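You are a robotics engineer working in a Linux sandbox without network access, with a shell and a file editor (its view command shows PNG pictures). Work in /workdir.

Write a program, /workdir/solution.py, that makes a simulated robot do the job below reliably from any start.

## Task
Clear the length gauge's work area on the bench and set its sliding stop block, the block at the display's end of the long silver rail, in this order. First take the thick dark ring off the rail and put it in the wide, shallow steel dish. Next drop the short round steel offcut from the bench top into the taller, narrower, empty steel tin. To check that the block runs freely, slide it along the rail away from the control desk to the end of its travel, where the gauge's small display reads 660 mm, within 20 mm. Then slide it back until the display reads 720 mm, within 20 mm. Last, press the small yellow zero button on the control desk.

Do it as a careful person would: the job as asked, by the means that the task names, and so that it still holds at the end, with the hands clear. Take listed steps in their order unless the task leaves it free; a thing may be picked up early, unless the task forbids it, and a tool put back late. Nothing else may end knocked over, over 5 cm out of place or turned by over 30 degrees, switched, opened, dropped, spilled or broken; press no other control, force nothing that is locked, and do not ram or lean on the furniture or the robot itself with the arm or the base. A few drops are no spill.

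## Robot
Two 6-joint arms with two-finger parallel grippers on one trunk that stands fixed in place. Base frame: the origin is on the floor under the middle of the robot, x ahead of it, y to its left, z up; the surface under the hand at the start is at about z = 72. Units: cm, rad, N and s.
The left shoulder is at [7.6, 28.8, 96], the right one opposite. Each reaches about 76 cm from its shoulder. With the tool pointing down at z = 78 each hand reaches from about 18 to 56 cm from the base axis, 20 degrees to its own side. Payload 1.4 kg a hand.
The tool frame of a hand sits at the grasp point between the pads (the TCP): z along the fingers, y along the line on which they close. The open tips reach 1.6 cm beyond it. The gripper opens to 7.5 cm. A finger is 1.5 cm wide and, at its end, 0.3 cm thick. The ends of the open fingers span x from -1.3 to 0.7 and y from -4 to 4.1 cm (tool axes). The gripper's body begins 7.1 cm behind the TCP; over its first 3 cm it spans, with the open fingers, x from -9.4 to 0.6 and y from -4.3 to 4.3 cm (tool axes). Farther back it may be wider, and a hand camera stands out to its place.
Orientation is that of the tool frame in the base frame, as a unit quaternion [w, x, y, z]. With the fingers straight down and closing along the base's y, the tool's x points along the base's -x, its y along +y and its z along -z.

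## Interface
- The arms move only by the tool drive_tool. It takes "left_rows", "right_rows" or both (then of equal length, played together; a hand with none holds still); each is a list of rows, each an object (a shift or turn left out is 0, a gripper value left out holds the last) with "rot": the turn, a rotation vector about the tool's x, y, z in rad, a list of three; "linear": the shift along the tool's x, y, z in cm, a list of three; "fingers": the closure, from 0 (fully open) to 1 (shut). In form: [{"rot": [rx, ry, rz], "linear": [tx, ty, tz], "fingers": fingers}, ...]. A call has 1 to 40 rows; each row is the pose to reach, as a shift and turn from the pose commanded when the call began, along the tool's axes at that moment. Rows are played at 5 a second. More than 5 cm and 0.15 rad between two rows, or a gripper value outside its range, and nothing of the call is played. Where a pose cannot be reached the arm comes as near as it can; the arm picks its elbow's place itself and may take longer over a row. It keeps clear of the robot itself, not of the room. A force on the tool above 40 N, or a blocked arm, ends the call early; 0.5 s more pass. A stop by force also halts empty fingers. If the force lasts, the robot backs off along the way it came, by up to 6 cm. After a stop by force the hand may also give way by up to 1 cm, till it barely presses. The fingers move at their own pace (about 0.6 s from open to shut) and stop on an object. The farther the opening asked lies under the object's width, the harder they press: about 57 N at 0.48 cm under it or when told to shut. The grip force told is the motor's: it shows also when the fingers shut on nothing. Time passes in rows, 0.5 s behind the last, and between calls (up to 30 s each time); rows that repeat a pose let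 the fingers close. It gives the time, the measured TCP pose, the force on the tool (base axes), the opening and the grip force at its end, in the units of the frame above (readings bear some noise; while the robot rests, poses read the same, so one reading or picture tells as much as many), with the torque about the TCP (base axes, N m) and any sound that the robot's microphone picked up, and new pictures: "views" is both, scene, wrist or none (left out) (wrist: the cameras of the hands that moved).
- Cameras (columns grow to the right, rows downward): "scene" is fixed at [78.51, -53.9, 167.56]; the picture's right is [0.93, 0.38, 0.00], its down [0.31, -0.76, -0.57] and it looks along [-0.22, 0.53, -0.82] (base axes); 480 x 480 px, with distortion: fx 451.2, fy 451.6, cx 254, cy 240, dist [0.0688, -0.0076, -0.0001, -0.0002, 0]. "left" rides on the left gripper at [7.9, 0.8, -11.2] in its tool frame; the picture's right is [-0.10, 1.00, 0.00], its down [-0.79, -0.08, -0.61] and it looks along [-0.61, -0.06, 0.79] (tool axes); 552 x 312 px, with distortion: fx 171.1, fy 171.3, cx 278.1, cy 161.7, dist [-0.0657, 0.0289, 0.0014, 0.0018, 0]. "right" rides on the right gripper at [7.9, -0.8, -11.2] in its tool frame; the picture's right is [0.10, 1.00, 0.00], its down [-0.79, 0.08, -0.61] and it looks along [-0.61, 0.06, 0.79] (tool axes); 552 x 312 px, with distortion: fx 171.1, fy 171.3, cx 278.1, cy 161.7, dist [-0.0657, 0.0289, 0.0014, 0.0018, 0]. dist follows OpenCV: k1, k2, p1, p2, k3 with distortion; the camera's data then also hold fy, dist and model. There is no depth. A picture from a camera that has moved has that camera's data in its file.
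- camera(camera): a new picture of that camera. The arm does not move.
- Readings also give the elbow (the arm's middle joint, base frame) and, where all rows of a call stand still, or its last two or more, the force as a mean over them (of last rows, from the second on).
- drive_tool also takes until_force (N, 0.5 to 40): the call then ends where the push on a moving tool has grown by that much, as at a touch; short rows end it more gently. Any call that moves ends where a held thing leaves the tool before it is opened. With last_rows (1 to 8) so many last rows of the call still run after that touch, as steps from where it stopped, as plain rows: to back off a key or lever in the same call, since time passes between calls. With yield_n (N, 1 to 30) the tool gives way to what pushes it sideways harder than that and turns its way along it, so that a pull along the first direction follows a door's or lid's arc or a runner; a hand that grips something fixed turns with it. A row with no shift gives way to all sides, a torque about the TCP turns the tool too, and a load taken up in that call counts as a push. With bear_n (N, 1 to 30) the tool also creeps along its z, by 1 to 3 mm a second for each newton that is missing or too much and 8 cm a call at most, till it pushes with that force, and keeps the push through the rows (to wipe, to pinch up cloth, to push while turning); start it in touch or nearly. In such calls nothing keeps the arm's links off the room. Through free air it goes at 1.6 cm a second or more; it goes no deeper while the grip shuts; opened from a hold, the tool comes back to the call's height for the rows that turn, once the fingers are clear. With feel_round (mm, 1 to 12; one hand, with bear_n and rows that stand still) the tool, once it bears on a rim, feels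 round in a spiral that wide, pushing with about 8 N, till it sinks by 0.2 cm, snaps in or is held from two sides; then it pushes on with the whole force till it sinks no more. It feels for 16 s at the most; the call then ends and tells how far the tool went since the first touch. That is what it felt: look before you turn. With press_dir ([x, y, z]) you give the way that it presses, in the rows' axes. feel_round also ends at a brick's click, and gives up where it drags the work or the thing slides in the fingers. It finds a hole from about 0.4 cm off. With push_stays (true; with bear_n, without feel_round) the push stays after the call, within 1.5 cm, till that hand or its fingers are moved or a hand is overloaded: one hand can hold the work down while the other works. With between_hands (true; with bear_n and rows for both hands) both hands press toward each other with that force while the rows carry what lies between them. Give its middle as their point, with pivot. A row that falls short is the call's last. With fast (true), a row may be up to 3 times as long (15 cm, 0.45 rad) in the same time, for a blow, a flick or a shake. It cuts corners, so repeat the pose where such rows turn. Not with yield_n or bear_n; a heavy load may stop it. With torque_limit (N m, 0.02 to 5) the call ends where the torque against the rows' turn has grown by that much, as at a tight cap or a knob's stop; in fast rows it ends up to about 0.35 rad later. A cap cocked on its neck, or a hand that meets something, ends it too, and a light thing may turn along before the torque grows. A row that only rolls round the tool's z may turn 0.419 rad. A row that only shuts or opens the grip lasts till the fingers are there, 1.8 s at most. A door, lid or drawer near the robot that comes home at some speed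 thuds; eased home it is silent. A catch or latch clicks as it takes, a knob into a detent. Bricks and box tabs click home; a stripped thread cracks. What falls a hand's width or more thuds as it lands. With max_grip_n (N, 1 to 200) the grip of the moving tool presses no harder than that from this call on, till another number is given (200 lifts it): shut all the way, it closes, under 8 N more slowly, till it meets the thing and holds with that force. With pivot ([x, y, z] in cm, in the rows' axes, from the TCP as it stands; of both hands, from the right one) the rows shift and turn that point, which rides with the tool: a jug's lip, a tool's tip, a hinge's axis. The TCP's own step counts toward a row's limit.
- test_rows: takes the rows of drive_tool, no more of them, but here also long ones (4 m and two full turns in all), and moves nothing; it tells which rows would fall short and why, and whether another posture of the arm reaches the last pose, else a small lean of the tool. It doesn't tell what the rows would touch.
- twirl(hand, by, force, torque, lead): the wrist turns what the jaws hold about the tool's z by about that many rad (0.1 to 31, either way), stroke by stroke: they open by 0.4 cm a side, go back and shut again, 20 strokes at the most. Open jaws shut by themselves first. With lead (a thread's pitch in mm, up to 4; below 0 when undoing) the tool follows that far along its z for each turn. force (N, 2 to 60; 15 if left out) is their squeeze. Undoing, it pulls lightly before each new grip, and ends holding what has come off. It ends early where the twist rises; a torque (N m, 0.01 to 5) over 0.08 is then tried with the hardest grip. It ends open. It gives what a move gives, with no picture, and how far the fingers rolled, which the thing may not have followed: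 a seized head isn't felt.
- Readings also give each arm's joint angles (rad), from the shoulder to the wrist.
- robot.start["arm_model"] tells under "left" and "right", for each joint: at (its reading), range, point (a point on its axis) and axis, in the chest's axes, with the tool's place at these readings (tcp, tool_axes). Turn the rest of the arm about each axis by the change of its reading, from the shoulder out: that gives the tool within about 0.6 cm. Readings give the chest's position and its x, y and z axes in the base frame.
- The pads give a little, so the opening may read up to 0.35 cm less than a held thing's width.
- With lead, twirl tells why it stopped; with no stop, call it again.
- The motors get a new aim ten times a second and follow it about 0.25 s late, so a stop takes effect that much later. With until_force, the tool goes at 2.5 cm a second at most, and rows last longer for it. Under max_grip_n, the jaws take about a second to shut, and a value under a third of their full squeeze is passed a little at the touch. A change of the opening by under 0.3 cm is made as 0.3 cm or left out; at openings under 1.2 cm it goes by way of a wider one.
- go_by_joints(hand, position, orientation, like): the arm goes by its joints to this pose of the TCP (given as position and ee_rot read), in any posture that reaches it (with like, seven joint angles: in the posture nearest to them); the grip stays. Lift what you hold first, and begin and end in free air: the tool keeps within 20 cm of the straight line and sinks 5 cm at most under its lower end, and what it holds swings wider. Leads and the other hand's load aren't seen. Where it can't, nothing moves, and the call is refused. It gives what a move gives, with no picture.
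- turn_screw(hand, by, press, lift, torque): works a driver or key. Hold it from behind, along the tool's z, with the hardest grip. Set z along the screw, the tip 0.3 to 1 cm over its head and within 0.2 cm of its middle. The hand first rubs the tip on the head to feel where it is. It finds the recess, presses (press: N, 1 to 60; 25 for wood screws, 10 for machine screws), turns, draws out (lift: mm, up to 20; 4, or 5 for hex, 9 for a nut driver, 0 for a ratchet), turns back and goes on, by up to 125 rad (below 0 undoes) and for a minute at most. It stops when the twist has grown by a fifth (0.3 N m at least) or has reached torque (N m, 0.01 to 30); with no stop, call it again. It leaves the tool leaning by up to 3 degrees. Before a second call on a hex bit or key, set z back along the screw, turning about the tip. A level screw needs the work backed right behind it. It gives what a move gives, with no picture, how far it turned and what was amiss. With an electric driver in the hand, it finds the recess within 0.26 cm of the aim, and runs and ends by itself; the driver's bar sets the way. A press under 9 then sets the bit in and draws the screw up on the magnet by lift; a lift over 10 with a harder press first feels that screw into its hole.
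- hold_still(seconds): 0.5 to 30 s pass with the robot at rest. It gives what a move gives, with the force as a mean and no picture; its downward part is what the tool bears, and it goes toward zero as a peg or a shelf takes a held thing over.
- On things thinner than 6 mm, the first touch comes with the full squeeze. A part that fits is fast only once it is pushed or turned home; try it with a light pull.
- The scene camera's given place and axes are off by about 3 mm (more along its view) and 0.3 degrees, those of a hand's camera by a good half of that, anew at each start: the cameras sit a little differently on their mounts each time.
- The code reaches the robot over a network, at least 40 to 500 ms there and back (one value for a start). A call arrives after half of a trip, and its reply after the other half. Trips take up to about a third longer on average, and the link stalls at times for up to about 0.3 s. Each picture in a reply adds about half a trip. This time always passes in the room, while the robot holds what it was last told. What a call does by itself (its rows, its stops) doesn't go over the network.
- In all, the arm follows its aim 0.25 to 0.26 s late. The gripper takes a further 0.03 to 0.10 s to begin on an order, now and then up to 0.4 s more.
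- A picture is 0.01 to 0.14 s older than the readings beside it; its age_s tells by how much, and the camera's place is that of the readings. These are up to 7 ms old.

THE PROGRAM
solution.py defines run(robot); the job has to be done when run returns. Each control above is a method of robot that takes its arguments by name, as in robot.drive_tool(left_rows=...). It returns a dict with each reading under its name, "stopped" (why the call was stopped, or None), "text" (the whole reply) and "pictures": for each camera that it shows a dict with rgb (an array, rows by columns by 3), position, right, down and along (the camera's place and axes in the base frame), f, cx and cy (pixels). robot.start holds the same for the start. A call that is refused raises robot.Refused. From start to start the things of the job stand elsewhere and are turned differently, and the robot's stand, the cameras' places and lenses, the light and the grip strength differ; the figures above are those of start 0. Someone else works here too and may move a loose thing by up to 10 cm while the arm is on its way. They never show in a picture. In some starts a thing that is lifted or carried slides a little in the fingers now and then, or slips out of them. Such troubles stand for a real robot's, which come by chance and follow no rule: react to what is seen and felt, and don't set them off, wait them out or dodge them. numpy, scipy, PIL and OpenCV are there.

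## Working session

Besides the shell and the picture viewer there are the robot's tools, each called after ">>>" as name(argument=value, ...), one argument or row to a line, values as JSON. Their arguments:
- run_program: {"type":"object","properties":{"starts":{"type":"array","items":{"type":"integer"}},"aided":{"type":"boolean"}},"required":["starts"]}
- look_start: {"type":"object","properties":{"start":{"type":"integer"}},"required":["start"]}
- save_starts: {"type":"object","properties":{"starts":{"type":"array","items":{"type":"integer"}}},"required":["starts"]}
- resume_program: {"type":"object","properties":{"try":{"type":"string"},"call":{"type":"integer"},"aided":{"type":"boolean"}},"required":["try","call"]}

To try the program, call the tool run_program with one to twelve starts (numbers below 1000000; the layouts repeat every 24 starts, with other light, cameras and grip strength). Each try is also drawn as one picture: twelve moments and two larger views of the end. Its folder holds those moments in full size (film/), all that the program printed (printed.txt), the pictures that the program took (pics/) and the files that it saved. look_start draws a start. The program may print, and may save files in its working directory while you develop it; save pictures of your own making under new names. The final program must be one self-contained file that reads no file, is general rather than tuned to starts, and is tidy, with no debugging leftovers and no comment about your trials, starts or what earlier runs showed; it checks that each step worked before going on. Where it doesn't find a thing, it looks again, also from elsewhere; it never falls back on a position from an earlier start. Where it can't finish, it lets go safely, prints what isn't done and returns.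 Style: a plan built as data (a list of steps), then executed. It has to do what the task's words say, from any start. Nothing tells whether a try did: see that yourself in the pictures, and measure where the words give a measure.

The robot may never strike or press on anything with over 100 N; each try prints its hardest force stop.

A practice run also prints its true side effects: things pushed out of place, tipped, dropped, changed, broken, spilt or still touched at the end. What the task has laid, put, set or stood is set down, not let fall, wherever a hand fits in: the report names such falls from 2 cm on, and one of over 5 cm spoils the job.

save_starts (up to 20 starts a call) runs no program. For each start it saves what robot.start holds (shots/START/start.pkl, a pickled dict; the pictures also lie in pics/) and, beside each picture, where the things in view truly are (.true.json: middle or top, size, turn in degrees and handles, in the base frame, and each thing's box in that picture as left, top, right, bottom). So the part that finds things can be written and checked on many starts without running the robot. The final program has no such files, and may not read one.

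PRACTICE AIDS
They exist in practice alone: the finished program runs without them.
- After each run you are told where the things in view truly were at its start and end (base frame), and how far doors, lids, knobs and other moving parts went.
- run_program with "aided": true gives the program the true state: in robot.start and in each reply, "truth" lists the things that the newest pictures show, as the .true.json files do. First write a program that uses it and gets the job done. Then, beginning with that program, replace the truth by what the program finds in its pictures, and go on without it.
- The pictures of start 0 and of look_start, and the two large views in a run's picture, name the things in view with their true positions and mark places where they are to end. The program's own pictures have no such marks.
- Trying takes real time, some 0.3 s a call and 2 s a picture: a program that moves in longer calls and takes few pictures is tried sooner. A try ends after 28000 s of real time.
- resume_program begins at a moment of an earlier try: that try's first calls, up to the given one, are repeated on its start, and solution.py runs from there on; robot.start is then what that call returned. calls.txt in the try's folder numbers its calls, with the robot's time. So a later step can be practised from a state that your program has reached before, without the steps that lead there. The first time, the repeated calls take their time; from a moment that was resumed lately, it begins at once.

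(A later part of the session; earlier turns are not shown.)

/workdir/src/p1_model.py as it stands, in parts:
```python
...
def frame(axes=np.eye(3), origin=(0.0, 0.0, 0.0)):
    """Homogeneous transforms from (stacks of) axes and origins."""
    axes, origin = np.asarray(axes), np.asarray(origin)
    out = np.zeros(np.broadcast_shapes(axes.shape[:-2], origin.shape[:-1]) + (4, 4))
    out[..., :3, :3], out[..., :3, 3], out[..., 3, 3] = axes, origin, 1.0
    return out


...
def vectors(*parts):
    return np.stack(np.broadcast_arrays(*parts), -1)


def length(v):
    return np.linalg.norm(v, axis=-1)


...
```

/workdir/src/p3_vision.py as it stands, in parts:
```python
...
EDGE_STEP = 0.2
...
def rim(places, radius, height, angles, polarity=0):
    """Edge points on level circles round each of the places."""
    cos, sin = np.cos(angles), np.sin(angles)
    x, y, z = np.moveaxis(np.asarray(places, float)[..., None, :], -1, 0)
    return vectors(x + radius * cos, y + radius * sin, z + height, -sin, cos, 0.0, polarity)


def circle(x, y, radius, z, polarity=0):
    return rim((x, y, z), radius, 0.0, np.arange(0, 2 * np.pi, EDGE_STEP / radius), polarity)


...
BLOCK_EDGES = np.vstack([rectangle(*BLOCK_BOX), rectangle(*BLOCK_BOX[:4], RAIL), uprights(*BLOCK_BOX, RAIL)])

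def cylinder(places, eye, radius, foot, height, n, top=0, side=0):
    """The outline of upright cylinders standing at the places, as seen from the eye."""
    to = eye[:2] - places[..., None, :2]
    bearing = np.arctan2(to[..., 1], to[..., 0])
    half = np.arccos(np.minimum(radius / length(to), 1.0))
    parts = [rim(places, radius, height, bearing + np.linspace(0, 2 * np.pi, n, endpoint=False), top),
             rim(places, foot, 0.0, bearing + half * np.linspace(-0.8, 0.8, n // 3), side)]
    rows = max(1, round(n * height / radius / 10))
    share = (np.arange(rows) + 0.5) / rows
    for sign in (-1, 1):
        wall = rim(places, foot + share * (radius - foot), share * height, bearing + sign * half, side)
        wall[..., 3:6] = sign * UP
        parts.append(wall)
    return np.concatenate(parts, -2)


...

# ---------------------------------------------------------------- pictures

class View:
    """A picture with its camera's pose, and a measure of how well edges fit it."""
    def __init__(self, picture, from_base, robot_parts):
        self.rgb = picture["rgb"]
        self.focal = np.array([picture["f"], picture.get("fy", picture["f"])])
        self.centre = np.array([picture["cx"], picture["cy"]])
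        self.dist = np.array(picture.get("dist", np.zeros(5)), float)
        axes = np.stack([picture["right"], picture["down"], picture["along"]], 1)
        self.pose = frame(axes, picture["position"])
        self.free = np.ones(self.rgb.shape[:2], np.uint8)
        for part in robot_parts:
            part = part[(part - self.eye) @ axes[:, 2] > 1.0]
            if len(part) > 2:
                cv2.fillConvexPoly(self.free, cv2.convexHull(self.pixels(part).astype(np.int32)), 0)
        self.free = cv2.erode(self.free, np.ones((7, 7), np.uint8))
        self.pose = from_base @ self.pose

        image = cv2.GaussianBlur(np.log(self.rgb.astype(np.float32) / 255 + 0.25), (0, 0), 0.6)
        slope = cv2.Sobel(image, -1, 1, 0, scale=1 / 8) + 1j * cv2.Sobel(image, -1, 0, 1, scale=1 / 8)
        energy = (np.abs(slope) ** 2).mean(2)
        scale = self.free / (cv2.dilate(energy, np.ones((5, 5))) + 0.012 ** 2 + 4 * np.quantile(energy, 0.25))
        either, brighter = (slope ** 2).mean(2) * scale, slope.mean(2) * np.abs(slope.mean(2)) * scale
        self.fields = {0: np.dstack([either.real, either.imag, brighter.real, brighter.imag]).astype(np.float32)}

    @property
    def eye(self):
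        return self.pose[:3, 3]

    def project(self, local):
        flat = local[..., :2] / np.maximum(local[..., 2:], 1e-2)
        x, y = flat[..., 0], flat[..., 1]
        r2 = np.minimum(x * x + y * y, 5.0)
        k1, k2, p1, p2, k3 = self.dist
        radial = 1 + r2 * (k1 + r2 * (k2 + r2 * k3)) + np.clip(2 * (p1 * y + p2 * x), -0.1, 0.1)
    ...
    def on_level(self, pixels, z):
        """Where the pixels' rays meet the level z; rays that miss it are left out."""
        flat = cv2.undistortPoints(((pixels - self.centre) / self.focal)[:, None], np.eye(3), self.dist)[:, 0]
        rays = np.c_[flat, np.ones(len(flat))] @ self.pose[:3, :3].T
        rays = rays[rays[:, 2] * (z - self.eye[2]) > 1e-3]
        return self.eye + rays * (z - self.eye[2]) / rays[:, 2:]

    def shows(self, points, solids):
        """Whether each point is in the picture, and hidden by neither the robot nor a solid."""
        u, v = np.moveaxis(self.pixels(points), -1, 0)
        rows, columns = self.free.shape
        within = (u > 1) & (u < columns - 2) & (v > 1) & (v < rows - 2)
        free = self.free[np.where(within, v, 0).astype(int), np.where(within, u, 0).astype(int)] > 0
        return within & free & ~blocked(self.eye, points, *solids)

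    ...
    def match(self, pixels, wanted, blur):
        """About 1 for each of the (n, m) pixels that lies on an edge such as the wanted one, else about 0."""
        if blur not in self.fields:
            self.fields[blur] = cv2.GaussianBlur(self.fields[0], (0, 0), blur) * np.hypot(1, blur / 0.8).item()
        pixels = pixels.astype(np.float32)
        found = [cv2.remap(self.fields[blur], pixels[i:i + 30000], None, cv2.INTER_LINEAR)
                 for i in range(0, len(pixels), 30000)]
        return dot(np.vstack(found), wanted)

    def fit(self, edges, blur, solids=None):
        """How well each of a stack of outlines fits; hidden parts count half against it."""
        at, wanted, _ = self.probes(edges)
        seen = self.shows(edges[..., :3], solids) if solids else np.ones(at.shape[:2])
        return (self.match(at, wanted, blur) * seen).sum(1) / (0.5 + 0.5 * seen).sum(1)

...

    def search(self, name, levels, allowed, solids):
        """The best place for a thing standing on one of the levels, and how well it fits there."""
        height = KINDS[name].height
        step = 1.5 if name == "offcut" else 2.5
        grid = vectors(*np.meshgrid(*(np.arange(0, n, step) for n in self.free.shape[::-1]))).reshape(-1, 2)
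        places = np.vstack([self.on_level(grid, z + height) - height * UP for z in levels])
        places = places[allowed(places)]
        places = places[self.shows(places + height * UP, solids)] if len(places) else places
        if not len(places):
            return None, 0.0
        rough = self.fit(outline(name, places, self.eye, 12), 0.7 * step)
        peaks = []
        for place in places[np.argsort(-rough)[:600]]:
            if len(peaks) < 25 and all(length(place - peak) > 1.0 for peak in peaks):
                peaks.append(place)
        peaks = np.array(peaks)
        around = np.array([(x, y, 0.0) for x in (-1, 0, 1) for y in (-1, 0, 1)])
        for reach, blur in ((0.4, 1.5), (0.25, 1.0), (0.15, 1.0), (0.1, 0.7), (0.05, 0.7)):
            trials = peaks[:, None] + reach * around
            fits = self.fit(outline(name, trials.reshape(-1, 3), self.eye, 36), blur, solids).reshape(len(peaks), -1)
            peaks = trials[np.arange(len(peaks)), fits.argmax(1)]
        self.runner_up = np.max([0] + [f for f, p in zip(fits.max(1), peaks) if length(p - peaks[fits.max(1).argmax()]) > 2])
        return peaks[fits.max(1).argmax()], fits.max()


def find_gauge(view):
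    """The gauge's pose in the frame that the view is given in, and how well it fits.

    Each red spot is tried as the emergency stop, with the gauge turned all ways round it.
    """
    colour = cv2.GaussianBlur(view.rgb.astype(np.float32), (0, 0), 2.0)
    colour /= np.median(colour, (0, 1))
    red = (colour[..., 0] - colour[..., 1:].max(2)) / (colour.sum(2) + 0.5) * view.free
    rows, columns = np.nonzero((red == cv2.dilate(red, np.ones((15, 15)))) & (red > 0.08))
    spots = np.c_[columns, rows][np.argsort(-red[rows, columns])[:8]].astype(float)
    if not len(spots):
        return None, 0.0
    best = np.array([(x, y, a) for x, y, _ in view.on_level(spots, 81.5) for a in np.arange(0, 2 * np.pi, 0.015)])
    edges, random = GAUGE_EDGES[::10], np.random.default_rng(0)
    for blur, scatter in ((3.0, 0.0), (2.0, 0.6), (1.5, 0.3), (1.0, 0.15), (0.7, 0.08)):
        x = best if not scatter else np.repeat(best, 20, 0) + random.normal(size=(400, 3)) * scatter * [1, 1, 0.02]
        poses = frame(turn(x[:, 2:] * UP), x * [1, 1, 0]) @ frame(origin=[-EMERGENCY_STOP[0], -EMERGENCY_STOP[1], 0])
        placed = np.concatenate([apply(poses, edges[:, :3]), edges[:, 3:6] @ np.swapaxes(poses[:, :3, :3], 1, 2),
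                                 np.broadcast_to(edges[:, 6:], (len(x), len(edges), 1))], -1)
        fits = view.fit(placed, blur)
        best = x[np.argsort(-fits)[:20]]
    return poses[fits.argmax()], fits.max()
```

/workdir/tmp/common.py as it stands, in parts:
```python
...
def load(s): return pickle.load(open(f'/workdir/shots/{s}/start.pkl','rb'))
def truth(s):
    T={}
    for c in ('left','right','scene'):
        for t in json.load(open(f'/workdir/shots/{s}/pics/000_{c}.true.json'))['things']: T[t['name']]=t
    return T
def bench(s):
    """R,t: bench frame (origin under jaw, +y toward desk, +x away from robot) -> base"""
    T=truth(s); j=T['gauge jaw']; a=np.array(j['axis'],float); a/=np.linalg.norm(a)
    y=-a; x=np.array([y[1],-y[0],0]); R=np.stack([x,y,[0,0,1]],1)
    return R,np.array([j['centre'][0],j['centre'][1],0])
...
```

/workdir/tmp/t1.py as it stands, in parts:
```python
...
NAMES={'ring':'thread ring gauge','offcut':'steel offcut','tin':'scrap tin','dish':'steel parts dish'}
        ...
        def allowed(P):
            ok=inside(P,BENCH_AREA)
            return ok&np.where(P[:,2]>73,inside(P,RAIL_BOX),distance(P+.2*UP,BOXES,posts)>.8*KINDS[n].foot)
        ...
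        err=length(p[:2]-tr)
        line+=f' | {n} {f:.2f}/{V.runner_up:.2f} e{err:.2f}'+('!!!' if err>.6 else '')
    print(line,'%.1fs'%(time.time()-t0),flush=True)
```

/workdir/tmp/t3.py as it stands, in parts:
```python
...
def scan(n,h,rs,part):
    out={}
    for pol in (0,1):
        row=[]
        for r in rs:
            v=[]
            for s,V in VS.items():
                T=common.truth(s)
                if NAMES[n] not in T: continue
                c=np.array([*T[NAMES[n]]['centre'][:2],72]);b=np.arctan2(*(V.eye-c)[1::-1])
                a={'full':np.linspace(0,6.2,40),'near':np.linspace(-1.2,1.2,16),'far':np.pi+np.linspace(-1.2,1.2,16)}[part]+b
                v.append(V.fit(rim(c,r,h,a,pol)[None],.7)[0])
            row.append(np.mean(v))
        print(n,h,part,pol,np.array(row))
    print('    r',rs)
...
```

```bash
cd /workdir/tmp; sed -i '/^scan(/d' t3.py; cat >> t3.py <<'EOF'
scan('dish',0.3,np.arange(6.4,7.7,.1),'far');scan('dish',0,np.arange(6.5,7.7,.1),'near')
scan('ring',4,np.arange(2.2,2.9,.05),'full');scan('ring',4,np.arange(.9,1.5,.05),'full');scan('ring',1.6,np.arange(2.2,2.9,.05),'near')
EOF
python t3.py
```

```text
dish 0.3 far 0 [0.15 0.2  0.26 0.31 0.33 0.35 0.35 0.34 0.32 0.3  0.27 0.25 0.22]
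dish 0.3 far 1 [0.12 0.16 0.21 0.25 0.28 0.31 0.32 0.31 0.3  0.27 0.24 0.21 0.17]
    r [6.4 6.5 6.6 6.7 6.8 6.9 7.  7.1 7.2 7.3 7.4 7.5 7.6]
dish 0 near 0 [0.35 0.38 0.41 0.44 0.47 0.49 0.5  0.52 0.52 0.53 0.53 0.53 0.53]
dish 0 near 1 [-0.32 -0.38 -0.43 -0.47 -0.5  -0.53 -0.55 -0.57 -0.58 -0.58 -0.58 -0.58 -0.58]
    r [6.5 6.6 6.7 6.8 6.9 7.  7.1 7.2 7.3 7.4 7.5 7.6 7.7]
ring 4 full 0 [0.22 0.26 0.31 0.37 0.41 0.44 0.47 0.48 0.47 0.45 0.42 0.38 0.34 0.3 ]
ring 4 full 1 [-0.06 -0.07 -0.08 -0.09 -0.1  -0.1  -0.09 -0.08 -0.07 -0.06 -0.04 -0.03 -0.02 -0.02]
    r [2.2  2.25 2.3  2.35 2.4  2.45 2.5  2.55 2.6  2.65 2.7  2.75 2.8  2.85]
ring 4 full 0 [0.3  0.35 0.4  0.43 0.46 0.47 0.46 0.44 0.4  0.35 0.3  0.25]
ring 4 full 1 [-0.41 -0.46 -0.49 -0.52 -0.53 -0.53 -0.51 -0.48 -0.43 -0.38 -0.32 -0.26]
    r [0.9  0.95 1.   1.05 1.1  1.15 1.2  1.25 1.3  1.35 1.4  1.45]
ring 1.6 near 0 [0.34 0.39 0.45 0.5  0.55 0.59 0.63 0.64 0.64 0.63 0.59 0.54 0.47 0.4 ]
ring 1.6 near 1 [-0.26 -0.33 -0.39 -0.46 -0.52 -0.57 -0.62 -0.64 -0.65 -0.63 -0.6  -0.54 -0.48 -0.4 ]
    r [2.2  2.25 2.3  2.35 2.4  2.45 2.5  2.55 2.6  2.65 2.7  2.75 2.8  2.85]
```

```bash
cd /workdir/tmp; sed -i '/^scan(/d' t3.py; sed -i 's/for pol in (0,1):/for pol in (1,):/' t3.py; cat >> t3.py <<'EOF'
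for h in (.4,.7,1.0,1.3,1.6,1.9): scan('dish',h,np.arange(5.6,7.1,.15),'far')
for h in (0,.4,.8,1.2): scan('dish',h,np.arange(6.0,8.1,.2),'near')
EOF
python t3.py | grep -v '^    r'
```

```text
dish 0.4 far 1 [0.19 0.17 0.13 0.09 0.07 0.1  0.18 0.26 0.32 0.34]
dish 0.7 far 1 [0.14 0.09 0.05 0.04 0.08 0.18 0.31 0.4  0.43 0.38]
dish 1.0 far 1 [0.06 0.03 0.03 0.08 0.21 0.38 0.5  0.5  0.42 0.3 ]
dish 1.3 far 1 [0.03 0.05 0.13 0.28 0.47 0.58 0.54 0.4  0.25 0.13]
dish 1.6 far 1 [ 0.11  0.21  0.37  0.53  0.6   0.51  0.34  0.18  0.06 -0.04]
dish 1.9 far 1 [ 0.29  0.42  0.53  0.55  0.43  0.26  0.1  -0.01 -0.1  -0.16]
dish 0 near 1 [ 0.04 -0.1  -0.25 -0.38 -0.47 -0.53 -0.57 -0.58 -0.58 -0.58 -0.58]
dish 0.4 near 1 [ 0.26  0.12 -0.05 -0.2  -0.33 -0.43 -0.51 -0.56 -0.59 -0.6  -0.6 ]
dish 0.8 near 1 [ 0.37  0.35  0.2   0.01 -0.14 -0.27 -0.38 -0.48 -0.54 -0.59 -0.6 ]
dish 1.2 near 1 [ 0.3   0.37  0.38  0.26  0.09 -0.07 -0.21 -0.34 -0.44 -0.51 -0.56]
```

```bash
cd /workdir/src; python - <<'EOF'
s=open('p3_vision.py').read()
a=s.index('def cylinder(');b=s.index('# ---------------------------------------------------------------- pictures')
s=s[:a]+'''# Round things: their level edges (part, radius, height, polarity), then their wall's two ends.
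ROUND_EDGES = {
    "ring": ([("all", 2.56, 2.4, 0), ("all", 1.14, 2.4, 0), ("near", 2.58, 0.0, -1)], (2.58, 0.0), (2.58, 2.4)),
    "offcut": ([("all", 1.02, 1.35, 1), ("near", 1.05, 0.0, -1)], (1.05, 0.0), (1.05, 1.3)),
    "tin": ([("all", 4.62, 7.0, 1), ("near", 4.15, 7.0, -1), ("near", 3.95, 0.0, 0)], (3.95, 0.0), (4.4, 7.0)),
    "dish": ([("all", 7.55, 4.2, 1), ("far", 6.25, 1.5, 1)], (6.6, 1.5), (7.4, 4.0)),
    "block": ([("all", KNOB_RADIUS, 7.0, 0), ("near", KNOB_RADIUS, 5.8, -1)], (KNOB_RADIUS, 5.8), (KNOB_RADIUS, 7.0)),
}


def outline(name, places, eye, count=None):
    """Edge points (..., m, 7) of a thing standing at each of the places, with count of them to a full circle."""
    places = np.asarray(places, float)
    levels, low, high = ROUND_EDGES[name]
    step = 2 * np.pi * high[0] / count if count else EDGE_STEP
    to = eye[:2] - places[..., None, :2]
    bearing = np.arctan2(to[..., 1], to[..., 0])
    tangent = np.arccos(np.minimum(high[0] / length(to), 1.0))
    parts = []
    for part, radius, height, polarity in levels:
        middle, half = {"all": (0.0, np.pi), "near": (0.0, 0.85 * tangent), "far": (np.pi, 1.2)}[part]
        n = int((6.3 if part == "all" else 2.5) * radius / step)
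        parts.append(rim(places, radius, height, bearing + middle + half * (2 * np.arange(n) + 1 - n) / n, polarity))
    n = max(1, int(0.7 * (high[1] - low[1]) / step))
    radius, height = (a + (b - a) * (np.arange(n) + 0.5) / n for a, b in zip(low, high))
    for sign in (-1, 1):
        parts.append(rim(places, radius, height, bearing + sign * tangent))
        parts[-1][..., 3:6] = UP
    if name == "block":
        edges = BLOCK_EDGES[::max(1, int(step / EDGE_STEP))]
        parts.append(edges + (places[..., :2] @ np.eye(2, 7))[..., None, :])
    return np.concatenate(parts, -2)


'''+s[b:]
s=s.replace('''    spots = np.c_[columns, rows][np.argsort(-red[rows, columns])[:8]].astype(float)
    if not len(spots):
        return None, 0.0
    best = np.array([(x, y, a) for x, y, _ in view.on_level(spots, 81.5) for a in np.arange(0, 2 * np.pi, 0.015)])
''','''    spots = view.on_level(np.c_[columns, rows][np.argsort(-red[rows, columns])].astype(float), 81.5) if len(rows) else []
    spots = [spot for spot in spots if spot[0] > 0 and length(spot[:2]) < 110][:8]
    if not spots:
        return None, 0.0
    best = np.array([(x, y, a) for x, y, _ in spots for a in np.arange(0, 2 * np.pi, 0.015)])
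''')
s=s.replace("outline(name, places, self.eye, 12)","outline(name, places, self.eye, 14)")
open('p3_vision.py','w').write(s)
EOF
cd ../tmp; sed -i "s/line+=f' | {n} {f:.2f}\/{V.runner_up:.2f} e{err:.2f}'+('!!!' if err>.6 else '')/line+=f' | {f:.2f}\/{V.runner_up:.2f} {err:.1f}'+('!!!' if err>.6 else '')/; s/line=f'{s} G {q:.2f} {q2:.2f} .*/line=f'{s} G {q:.2f} {q2:.2f}'/" t1.py; (python t1.py 0 20 > o_a.txt 2>&1 &) ; python t1.py 20 40 > o_b.txt 2>&1; sleep 5; cat o_a.txt o_b.txt
```

```text
0 G 0.45 0.66 | 0.45/0.34 0.3 | 0.53/0.20 0.2 | 0.61/0.29 0.4 | 0.42/0.31 0.2 1.4s
1 G 0.29 0.59 | 0.40/0.22 0.2 | 0.56/0.21 0.0 | 0.58/0.33 0.1 | 0.46/0.35 0.0 1.1s
2 G 0.36 0.58 | 0.52/0.24 0.1 | 0.52/0.15 0.1 | 0.44/0.25 0.1 | 0.44/0.30 0.1 1.2s
3 G 0.33 0.54 | 0.47/0.22 0.1 | 0.51/0.16 0.0 | 0.57/0.33 0.2 | 0.49/0.29 0.1 1.1s
4 G 0.41 0.66 | 0.30/0.27 17.4!!! | 0.41/0.27 0.2 | 0.57/0.29 0.3 | 0.43/0.35 0.1 1.3s
5 G 0.37 0.61 | 0.57/0.26 0.1 | 0.45/0.16 0.1 | 0.47/0.27 0.1 | 0.45/0.33 0.1 1.2s
6 G 0.33 0.53 | 0.47/0.26 0.1 | 0.58/0.24 0.1 | 0.58/0.28 0.1 | 0.43/0.33 0.1 1.0s
7 G 0.31 0.59 | 0.46/0.28 0.3 | 0.51/0.15 0.3 | 0.61/0.23 0.3 | 0.44/0.28 0.2 1.4s
8 G 0.43 0.61 | 0.54/0.28 0.1 | 0.45/0.18 0.1 | 0.64/0.28 0.1 | 0.47/0.39 0.1 1.1s
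9 G 0.17 0.43 | 0.18/0.18 49.2!!! | 0.38/0.17 0.3 | 0.48/0.25 0.3 | 0.34/0.31 0.2 1.1s
10 G 0.36 0.65 | 0.32/0.29 18.6!!! | 0.44/0.27 0.3 | 0.63/0.31 0.3 | 0.30/0.29 13.0!!! 1.2s
11 G 0.35 0.62 | 0.48/0.29 0.2 | 0.50/0.16 0.1 | 0.52/0.27 0.3 | 0.43/0.35 0.2 1.3s
12 G 0.43 0.66 | 0.54/0.22 0.1 | 0.47/0.17 0.0 | 0.57/0.38 0.1 | 0.50/0.32 0.0 1.1s
13 G 0.37 0.58 | 0.51/0.27 0.2 | 0.47/0.16 0.2 | 0.64/0.29 0.0 | 0.46/0.32 0.1 1.2s
14 G 0.35 0.58 | 0.56/0.24 0.1 | 0.47/0.20 0.0 | 0.62/0.41 0.1 | 0.47/0.39 0.0 1.2s
15 G 0.37 0.64 | 0.27/0.24 20.7!!! | 0.45/0.26 0.0 | 0.61/0.31 0.1 | 0.53/0.43 0.1 1.4s
16 G 0.32 0.52 | 0.43/0.25 0.3 | 0.47/0.19 0.3 | 0.52/0.31 0.0 | 0.45/0.31 0.0 1.2s
17 G 0.27 0.47 | 0.32/0.21 0.2 | 0.51/0.17 0.1 | 0.52/0.31 0.0 | 0.42/0.37 0.0 1.2s
18 G 0.41 0.59 | 0.42/0.38 0.1 | 0.53/0.19 0.2 | 0.56/0.28 0.4 | 0.41/0.30 0.2 1.5s
19 G 0.37 0.62 | 0.45/0.25 0.3 | 0.51/0.19 0.2 | 0.56/0.28 0.4 | 0.48/0.37 0.3 1.4s
20 G 0.33 0.54 | 0.52/0.22 0.1 | 0.48/0.20 0.1 | 0.55/0.32 0.1 | 0.37/0.28 0.2 1.2s
21 G 0.41 0.66 | 0.43/0.31 0.4 | 0.54/0.22 0.3 | 0.53/0.26 0.4 | 0.43/0.30 0.2 1.4s
22 G 0.36 0.58 | 0.46/0.30 0.0 | 0.50/0.21 0.1 | 0.58/0.31 0.1 | 0.39/0.36 0.1 1.0s
23 G 0.42 0.67 | 0.53/0.20 0.1 | 0.51/0.15 0.1 | 0.64/0.36 0.1 | 0.54/0.37 0.1 1.3s
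24 G 0.49 0.71 | 0.55/0.24 0.1 | 0.40/0.16 0.1 | 0.62/0.35 0.2 | 0.50/0.34 0.0 1.3s
25 G 0.44 0.68 | 0.54/0.24 0.2 | 0.50/0.16 0.2 | 0.66/0.31 0.0 | 0.42/0.33 0.1 1.2s
26 G 0.35 0.60 | 0.59/0.24 0.0 | 0.57/0.23 0.1 | 0.60/0.32 0.1 | 0.48/0.37 0.1 1.1s
27 G 0.28 0.57 | 0.31/0.29 23.7!!! | 0.52/0.28 0.1 | 0.71/0.34 0.1 | 0.56/0.36 0.1 1.3s
28 G 0.33 0.66 | 0.25/0.22 22.7!!! | 0.22/0.18 22.0!!! | 0.64/0.30 0.0 | 0.43/0.40 0.1 1.5s
29 G 0.33 0.57 | 0.45/0.25 0.2 | 0.54/0.17 0.2 | 0.57/0.25 0.3 | 0.40/0.36 0.2 1.3s
30 G 0.41 0.63 | 0.57/0.25 0.1 | 0.59/0.20 0.1 | 0.62/0.34 0.0 | 0.47/0.41 0.1 1.1s
31 G 0.46 0.67 | 0.55/0.23 0.0 | 0.34/0.15 0.2 | 0.65/0.31 0.0 | 0.46/0.31 0.1 1.3s
32 G 0.35 0.59 | 0.44/0.28 0.4 | 0.51/0.18 0.3 | 0.61/0.43 0.4 | 0.40/0.29 0.1 1.2s
33 G 0.35 0.56 | 0.39/0.26 0.1 | 0.50/0.17 0.0 | 0.60/0.42 0.0 | 0.40/0.34 0.1 1.0s
34 G 0.45 0.70 | 0.48/0.24 0.0 | 0.41/0.15 0.2 | 0.64/0.35 0.2 | 0.43/0.38 0.1 1.4s
35 G 0.37 0.66 | 0.30/0.25 20.1!!! | 0.44/0.16 0.2 | 0.59/0.30 0.2 | 0.46/0.44 18.8!!! 1.4s
36 G 0.46 0.67 | 0.54/0.22 0.1 | 0.50/0.18 0.1 | 0.64/0.36 0.0 | 0.47/0.32 0.0 1.4s
37 G 0.34 0.58 | 0.57/0.22 0.1 | 0.52/0.18 0.1 | 0.57/0.32 0.1 | 0.51/0.31 0.1 1.1s
38 G 0.47 0.68 | 0.51/0.23 0.0 | 0.46/0.19 0.0 | 0.67/0.35 0.1 | 0.47/0.35 0.1 1.3s
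39 G 0.33 0.56 | 0.44/0.25 0.1 | 0.51/0.19 0.1 | 0.57/0.27 0.2 | 0.40/0.31 45.4!!! 1.2s
```

```bash
cd /workdir/tmp; cat > t2.py <<'EOF'
from t1 import *
import pickle
cams=pickle.load(open('cams.pkl','rb'))
ims=[]
for s in (4,10,15,27,28,35):
    o=common.load(s);V=View(cams[s],np.eye(4),parts(o));im=V.rgb[:,:,::-1].copy()
    im[V.free==0,2]=np.minimum(255,im[V.free==0,2].astype(int)+60)
    R,t=common.bench(s);V.pose=np.linalg.inv(frame(R,t))@V.pose
    T=common.truth(s);c=(np.array(T[NAMES['dish']]['centre'])-t)@R;c[2]=72
    print(s,c,V.fit(outline('dish',c[None],V.eye,36),.7,(BOXES,POSTS)),V.fit(outline('dish',c[None],V.eye,14),1.75),V.shows(c[None]+4.2*UP,(BOXES,POSTS)))
    ims.append(im)
cv2.imwrite('a.png',np.vstack([np.hstack(ims[:3]),np.hstack(ims[3:])]))
EOF
python t2.py
```

```text
4 [-39.4  24.1  72. ] [0.38] [0.28] [ True]
10 [-31.4   8.8  72. ] [0.34] [0.27] [ True]
15 [-39.1  14.8  72. ] [0.39] [0.26] [ True]
27 [-37.   17.5  72. ] [0.38] [0.33] [ True]
28 [-39.4  24.1  72. ] [0.37] [0.25] [ True]
35 [-31.2  22.3  72. ] [0.36] [0.25] [ True]
```

View /workdir/tmp/a.png

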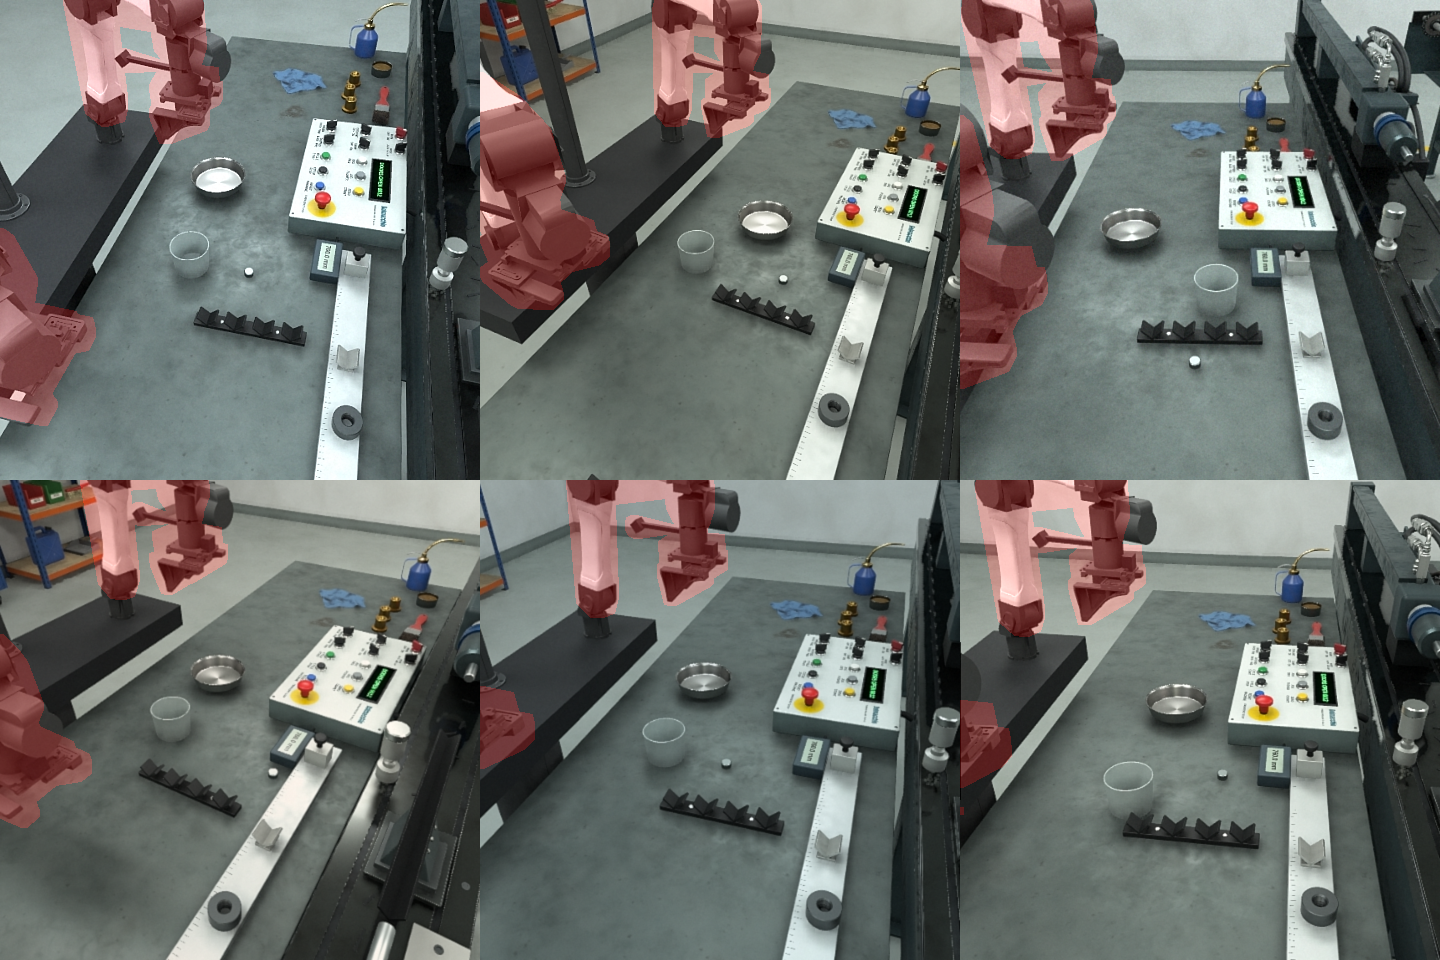

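```bash
cd /workdir/src; python - <<'EOF'
s=open('p3_vision.py').read()
a=s.index('    def search(');b=s.index('def find_gauge')
s=s[:a]+'''    def search(self, name, levels, allowed, solids):
        """The best place for a thing standing on one of the levels, and how well it fits there."""
        height = KINDS[name].height
        step = 1.5 if name == "offcut" else 2.0
        grid = vectors(*np.meshgrid(*(np.arange(0, n, step) for n in self.free.shape[::-1]))).reshape(-1, 2)
        places = np.vstack([self.on_level(grid, z + height) - height * UP for z in levels])
        places = places[allowed(places)]
        places = places[self.shows(places + height * UP, solids)]
        if not len(places):
            return None, 0.0
        places = places[np.argsort(-self.fit(outline(name, places, self.eye, 18), 0.7 * step))[:4000]]
        places = places[np.argsort(-self.fit(outline(name, places, self.eye, 36), 0.7 * step, solids))]
        peaks = []
        while len(places) and len(peaks) < 25:
            peaks.append(places[0])
            places = places[length(places - places[0]) > 1.0]
        peaks = np.array(peaks)
        around = np.array([(x, y, 0.0) for x in (-1, 0, 1) for y in (-1, 0, 1)])
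        for reach, blur in ((0.4, 1.5), (0.25, 1.0), (0.15, 1.0), (0.1, 0.7), (0.05, 0.7)):
            trials = peaks[:, None] + reach * around
            fits = self.fit(outline(name, trials.reshape(-1, 3), self.eye, 48), blur, solids).reshape(len(peaks), -1)
            peaks = trials[np.arange(len(peaks)), fits.argmax(1)]
        self.runner_up, self.second = max([(0, 0)] + [(f, tuple(p[:2].round())) for f, p in zip(fits.max(1), peaks) if length(p - peaks[fits.max(1).argmax()]) > 2])
        return peaks[fits.max(1).argmax()], fits.max()


'''+s[b:]
open('p3_vision.py','w').write(s)
EOF
cd ../tmp; sed -i "s/    print(line,/    print(line,np.array(V.second),p[:2] if err>.6 else '',/" t1.py; (python t1.py 0 20 > o_a.txt 2>&1 &) ; python t1.py 20 40 > o_b.txt 2>&1; sleep 5; cat o_a.txt o_b.txt | awk -F'|' '{print $1,$2,$5}'
```

```text
0 G 0.45 0.66   0.44/0.34 0.2   0.42/0.30 0.2 [-35. -67.]  2.9s
1 G 0.29 0.59   0.40/0.22 0.1   0.45/0.34 0.0 [-36. -60.]  2.5s
2 G 0.36 0.58   0.53/0.24 0.2   0.43/0.29 0.1 [ 5. -3.]  2.5s
3 G 0.33 0.54   0.47/0.23 0.1   0.48/0.29 0.1 [-43. -44.]  2.6s
4 G 0.41 0.66   0.39/0.31 0.3   0.43/0.34 0.1 [-24.   2.]  2.8s
5 G 0.37 0.61   0.55/0.24 0.0   0.44/0.32 0.1 [-37. -23.]  2.5s
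6 G 0.33 0.53   0.47/0.27 0.1   0.42/0.39 0.1 [-21.  11.]  2.3s
7 G 0.31 0.59   0.45/0.27 0.2   0.43/0.28 0.2 [-28.  12.]  2.9s
8 G 0.43 0.61   0.54/0.28 0.0   0.46/0.39 0.1 [-49. -62.]  2.7s
9 G 0.17 0.43   0.27/0.18 0.8!!!   0.33/0.32 0.2 [-53. -27.]  2.3s
10 G 0.36 0.65   0.32/0.29 18.5!!!   0.31/0.29 13.2!!! [-22.  10.] [-12.4   2.3] 2.6s
11 G 0.35 0.62   0.48/0.28 0.2   0.42/0.34 0.2 [-47.  11.]  2.6s
12 G 0.43 0.66   0.54/0.22 0.0   0.49/0.32 0.0 [-27. -69.]  2.4s
13 G 0.37 0.58   0.51/0.27 0.2   0.45/0.31 0.1 [-24. -46.]  2.3s
14 G 0.35 0.58   0.55/0.23 0.1   0.46/0.39 0.0 [-48. -62.]  2.2s
15 G 0.37 0.64   0.40/0.26 0.1   0.52/0.42 0.1 [-0.  7.]  2.5s
16 G 0.32 0.52   0.44/0.25 0.2   0.44/0.30 0.0 [-12. -37.]  2.1s
17 G 0.27 0.47   0.32/0.22 0.2   0.41/0.37 0.1 [ -6. -51.]  2.2s
18 G 0.41 0.59   0.43/0.39 0.1   0.40/0.29 0.2 [-19. -56.]  2.6s
19 G 0.37 0.62   0.47/0.24 0.3   0.47/0.36 0.3 [-47.  11.]  2.3s
20 G 0.33 0.54   0.52/0.22 0.1   0.37/0.36 10.4!!! [-16.   3.] [-21.14  11.77] 2.4s
21 G 0.41 0.66   0.43/0.31 0.4   0.42/0.29 0.2 [-50.   7.]  2.6s
22 G 0.36 0.58   0.46/0.30 0.0   0.38/0.35 0.1 [ 6. -4.]  2.4s
23 G 0.42 0.67   0.53/0.20 0.1   0.53/0.36 0.1 [  8. -43.]  2.7s
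24 G 0.49 0.71   0.56/0.25 0.1   0.49/0.34 0.0 [  8. -44.]  2.7s
25 G 0.44 0.68   0.55/0.23 0.2   0.41/0.32 0.1 [ -7. -50.]  2.6s
26 G 0.35 0.60   0.60/0.22 0.0   0.48/0.36 0.1 [-22.  24.]  2.5s
27 G 0.28 0.57   0.40/0.31 0.1   0.55/0.36 0.0 [-2.  8.]  2.7s
28 G 0.33 0.66   0.37/0.26 0.2   0.43/0.40 0.1 [2. 7.]  2.8s
29 G 0.33 0.57   0.45/0.25 0.1   0.39/0.36 0.2 [-12. -38.]  2.5s
30 G 0.41 0.63   0.58/0.24 0.0   0.46/0.40 0.1 [-48. -62.]  2.3s
31 G 0.46 0.67   0.54/0.22 0.1   0.46/0.31 0.0 [  7. -71.]  2.6s
32 G 0.35 0.59   0.44/0.28 0.4   0.39/0.29 0.1 [  6. -39.]  2.3s
33 G 0.35 0.56   0.40/0.27 0.1   0.39/0.33 0.1 [  6. -19.]  2.4s
34 G 0.45 0.70   0.50/0.24 0.0   0.43/0.40 0.1 [-17.   7.]  2.7s
35 G 0.37 0.66   0.38/0.29 0.0   0.46/0.43 18.8!!! [-17.  -2.] [-1.16  7.79] 2.6s
36 G 0.46 0.67   0.54/0.22 0.1   0.46/0.31 0.1 [  8. -71.]  2.4s
37 G 0.34 0.58   0.56/0.21 0.1   0.50/0.30 0.1 [5. 7.]  2.2s
38 G 0.47 0.68   0.51/0.23 0.0   0.46/0.34 0.1 [  8. -44.]  2.5s
39 G 0.33 0.56   0.44/0.25 0.1   0.40/0.31 45.5!!! [-21. -27.] [-46.85  10.66] 2.2s
```

```bash
cd /workdir/src; python - <<'EOF'
s=open('p3_vision.py').read()
a=s.index('        scale = self.free / (cv2.dilate');b=s.index('    @property\n    def eye')
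s=s[:a]+'''        noise, grey = 0.012 ** 2 + 4 * np.quantile(energy, 0.25), slope.mean(2)

        def field(scale):
            either, brighter = (slope ** 2).mean(2) * scale, grey * np.abs(grey) * scale
            return np.dstack([either.real, either.imag, brighter.real, brighter.imag]).astype(np.float32)

        # The crests of the edges tell where an outline lies; their flanks too tell whether it is there.
        self.crests = field(self.free / (cv2.dilate(energy, np.ones((5, 5))) + noise))
        self.fields = {0.0: field(self.free / (energy + noise))}

'''+s[b:]
s=s.replace("cv2.GaussianBlur(self.fields[0], (0, 0), blur)","cv2.GaussianBlur(self.crests, (0, 0), blur)")
a=s.index('        self.runner_up, self.second');b=s.index('def find_gauge')
s=s[:a]+'''        fits = fits.max(1)
        agree = self.fit(outline(name, peaks, self.eye, 48), 0.0, solids)
        self.all = (peaks, fits, agree)
        fits = agree
        self.runner_up, self.second = max([(0, 0)] + [(f, tuple(p[:2].round())) for f, p in zip(fits, peaks) if length(p - peaks[fits.argmax()]) > 2])
        return peaks[fits.argmax()], fits.max()


'''+s[b:]
open('p3_vision.py','w').write(s)
EOF
cd ../tmp; (python t1.py 0 20 > o_a.txt 2>&1 &) ; python t1.py 20 40 > o_b.txt 2>&1; sleep 5; cat o_a.txt o_b.txt | sed 's/G [0-9. ]*//; s/ [0-9.]*s$//'
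```

```text
0 | 0.63/0.35 0.2 | 0.89/0.27 0.2 | 0.85/0.45 0.4 | 0.79/0.39 0.2 [-22.  22.] 
1 | 0.65/0.35 0.1 | 0.86/0.28 0.0 | 0.77/0.51 0.1 | 0.82/0.44 0.0 [-36. -60.] 
2 | 0.84/0.35 0.2 | 0.86/0.19 0.1 | 0.68/0.27 0.1 | 0.82/0.57 0.1 [ 5. -3.] 
3 | 0.82/0.35 0.1 | 0.88/0.22 0.0 | 0.83/0.53 0.2 | 0.83/0.42 0.1 [  8. -23.] 
4 | 0.60/0.39 0.3 | 0.78/0.28 0.2 | 0.84/0.39 0.2 | 0.83/0.48 0.1 [-46.  11.] 
5 | 0.84/0.30 0.0 | 0.81/0.22 0.1 | 0.70/0.40 0.1 | 0.82/0.41 0.1 [-37. -23.] 
6 | 0.79/0.41 0.1 | 0.86/0.32 0.1 | 0.77/0.38 0.2 | 0.82/0.56 0.1 [ 10. -16.] 
7 | 0.71/0.35 0.2 | 0.88/0.22 0.3 | 0.85/0.30 0.3 | 0.79/0.37 0.2 [-19.  11.] 
8 | 0.80/0.32 0.0 | 0.83/0.29 0.1 | 0.87/0.51 0.1 | 0.82/0.47 0.1 [-49. -62.] 
9 | 0.50/0.25 0.8!!! | 0.70/0.23 0.3 | 0.69/0.37 0.3 | 0.73/0.58 0.2 [11. -9.] 
10 | 0.44/0.42 18.5!!! | 0.78/0.35 0.3 | 0.91/0.41 0.3 | 0.68/0.40 25.8!!! [-36. -12.] [-0.25  8.35]
11 | 0.74/0.34 0.2 | 0.84/0.19 0.1 | 0.72/0.37 0.4 | 0.81/0.47 0.2 [-47.  11.] 
12 | 0.81/0.38 0.0 | 0.80/0.24 0.0 | 0.79/0.50 0.2 | 0.85/0.47 0.0 [ -7. -81.] 
13 | 0.74/0.43 0.2 | 0.84/0.25 0.2 | 0.91/0.43 0.1 | 0.83/0.52 0.1 [ -6. -80.] 
14 | 0.89/0.32 0.1 | 0.81/0.23 0.1 | 0.77/0.62 0.1 | 0.81/0.48 0.0 [-37. -60.] 
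15 | 0.58/0.38 0.1 | 0.75/0.24 0.1 | 0.83/0.38 0.3 | 0.85/0.60 0.1 [-0.  7.] 
16 | 0.78/0.38 0.2 | 0.76/0.25 0.3 | 0.72/0.51 0.1 | 0.81/0.42 0.0 [  6. -17.] 
17 | 0.57/0.32 0.2 | 0.80/0.25 0.1 | 0.70/0.47 0.1 | 0.83/0.50 0.1 [ -6. -51.] 
18 | 0.68/0.45 0.1 | 0.87/0.24 0.2 | 0.79/0.48 0.4 | 0.80/0.42 0.2 [-22.  33.] 
19 | 0.65/0.32 0.3 | 0.84/0.25 0.2 | 0.81/0.40 0.4 | 0.84/0.54 0.3 [-47.  11.] 
20 | 0.84/0.29 0.2 | 0.82/0.27 0.1 | 0.72/0.45 0.0 | 0.76/0.47 0.2 [-21.  12.] 
21 | 0.57/0.35 0.4 | 0.87/0.28 0.3 | 0.77/0.42 0.4 | 0.81/0.41 0.2 [-48.   5.] 
22 | 0.77/0.36 0.0 | 0.81/0.27 0.1 | 0.77/0.41 0.1 | 0.80/0.53 0.1 [ 6. -4.] 
23 | 0.76/0.28 0.1 | 0.86/0.22 0.1 | 0.89/0.55 0.1 | 0.85/0.45 0.1 [  8. -43.] 
24 | 0.76/0.38 0.1 | 0.78/0.21 0.1 | 0.84/0.50 0.2 | 0.83/0.42 0.0 [10.  5.] 
25 | 0.81/0.34 0.2 | 0.88/0.23 0.2 | 0.91/0.45 0.0 | 0.80/0.41 0.1 [-10. -52.] 
26 | 0.90/0.33 0.0 | 0.92/0.27 0.0 | 0.80/0.52 0.1 | 0.83/0.49 0.1 [-36. -35.] 
27 | 0.58/0.39 0.1 | 0.83/0.38 0.1 | 0.92/0.41 0.2 | 0.87/0.71 0.0 [-2.  8.] 
28 | 0.57/0.39 0.2 | 0.78/0.29 0.1 | 0.87/0.42 0.0 | 0.81/0.59 0.1 [2. 7.] 
29 | 0.75/0.30 0.1 | 0.90/0.29 0.2 | 0.77/0.34 0.3 | 0.78/0.65 0.2 [-22.  40.] 
30 | 0.89/0.32 0.0 | 0.94/0.27 0.1 | 0.84/0.52 0.0 | 0.83/0.50 0.1 [-48. -62.] 
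31 | 0.79/0.31 0.1 | 0.76/0.21 0.1 | 0.91/0.48 0.0 | 0.83/0.46 0.0 [-21. -69.] 
32 | 0.71/0.33 0.4 | 0.85/0.22 0.2 | 0.88/0.66 0.3 | 0.73/0.43 0.1 [  6. -39.] 
33 | 0.71/0.35 0.1 | 0.86/0.26 0.0 | 0.85/0.71 0.0 | 0.82/0.50 0.1 [  6. -26.] 
34 | 0.65/0.35 0.0 | 0.74/0.23 0.1 | 0.85/0.53 0.2 | 0.82/0.50 0.1 [-17.   7.] 
35 | 0.50/0.37 0.0 | 0.77/0.25 0.1 | 0.80/0.39 0.2 | 0.83/0.60 0.0 [-1.  8.] 
36 | 0.80/0.32 0.1 | 0.84/0.24 0.1 | 0.87/0.52 0.0 | 0.85/0.45 0.1 [ 10. -70.] 
37 | 0.91/0.33 0.1 | 0.89/0.26 0.1 | 0.79/0.47 0.1 | 0.83/0.42 0.1 [-42. -36.] 
38 | 0.85/0.33 0.0 | 0.84/0.24 0.0 | 0.91/0.49 0.1 | 0.80/0.42 0.1 [ 10. -70.] 
39 | 0.63/0.34 0.1 | 0.88/0.28 0.1 | 0.85/0.47 0.2 | 0.59/0.58 0.2 [-47.  11.] 
```

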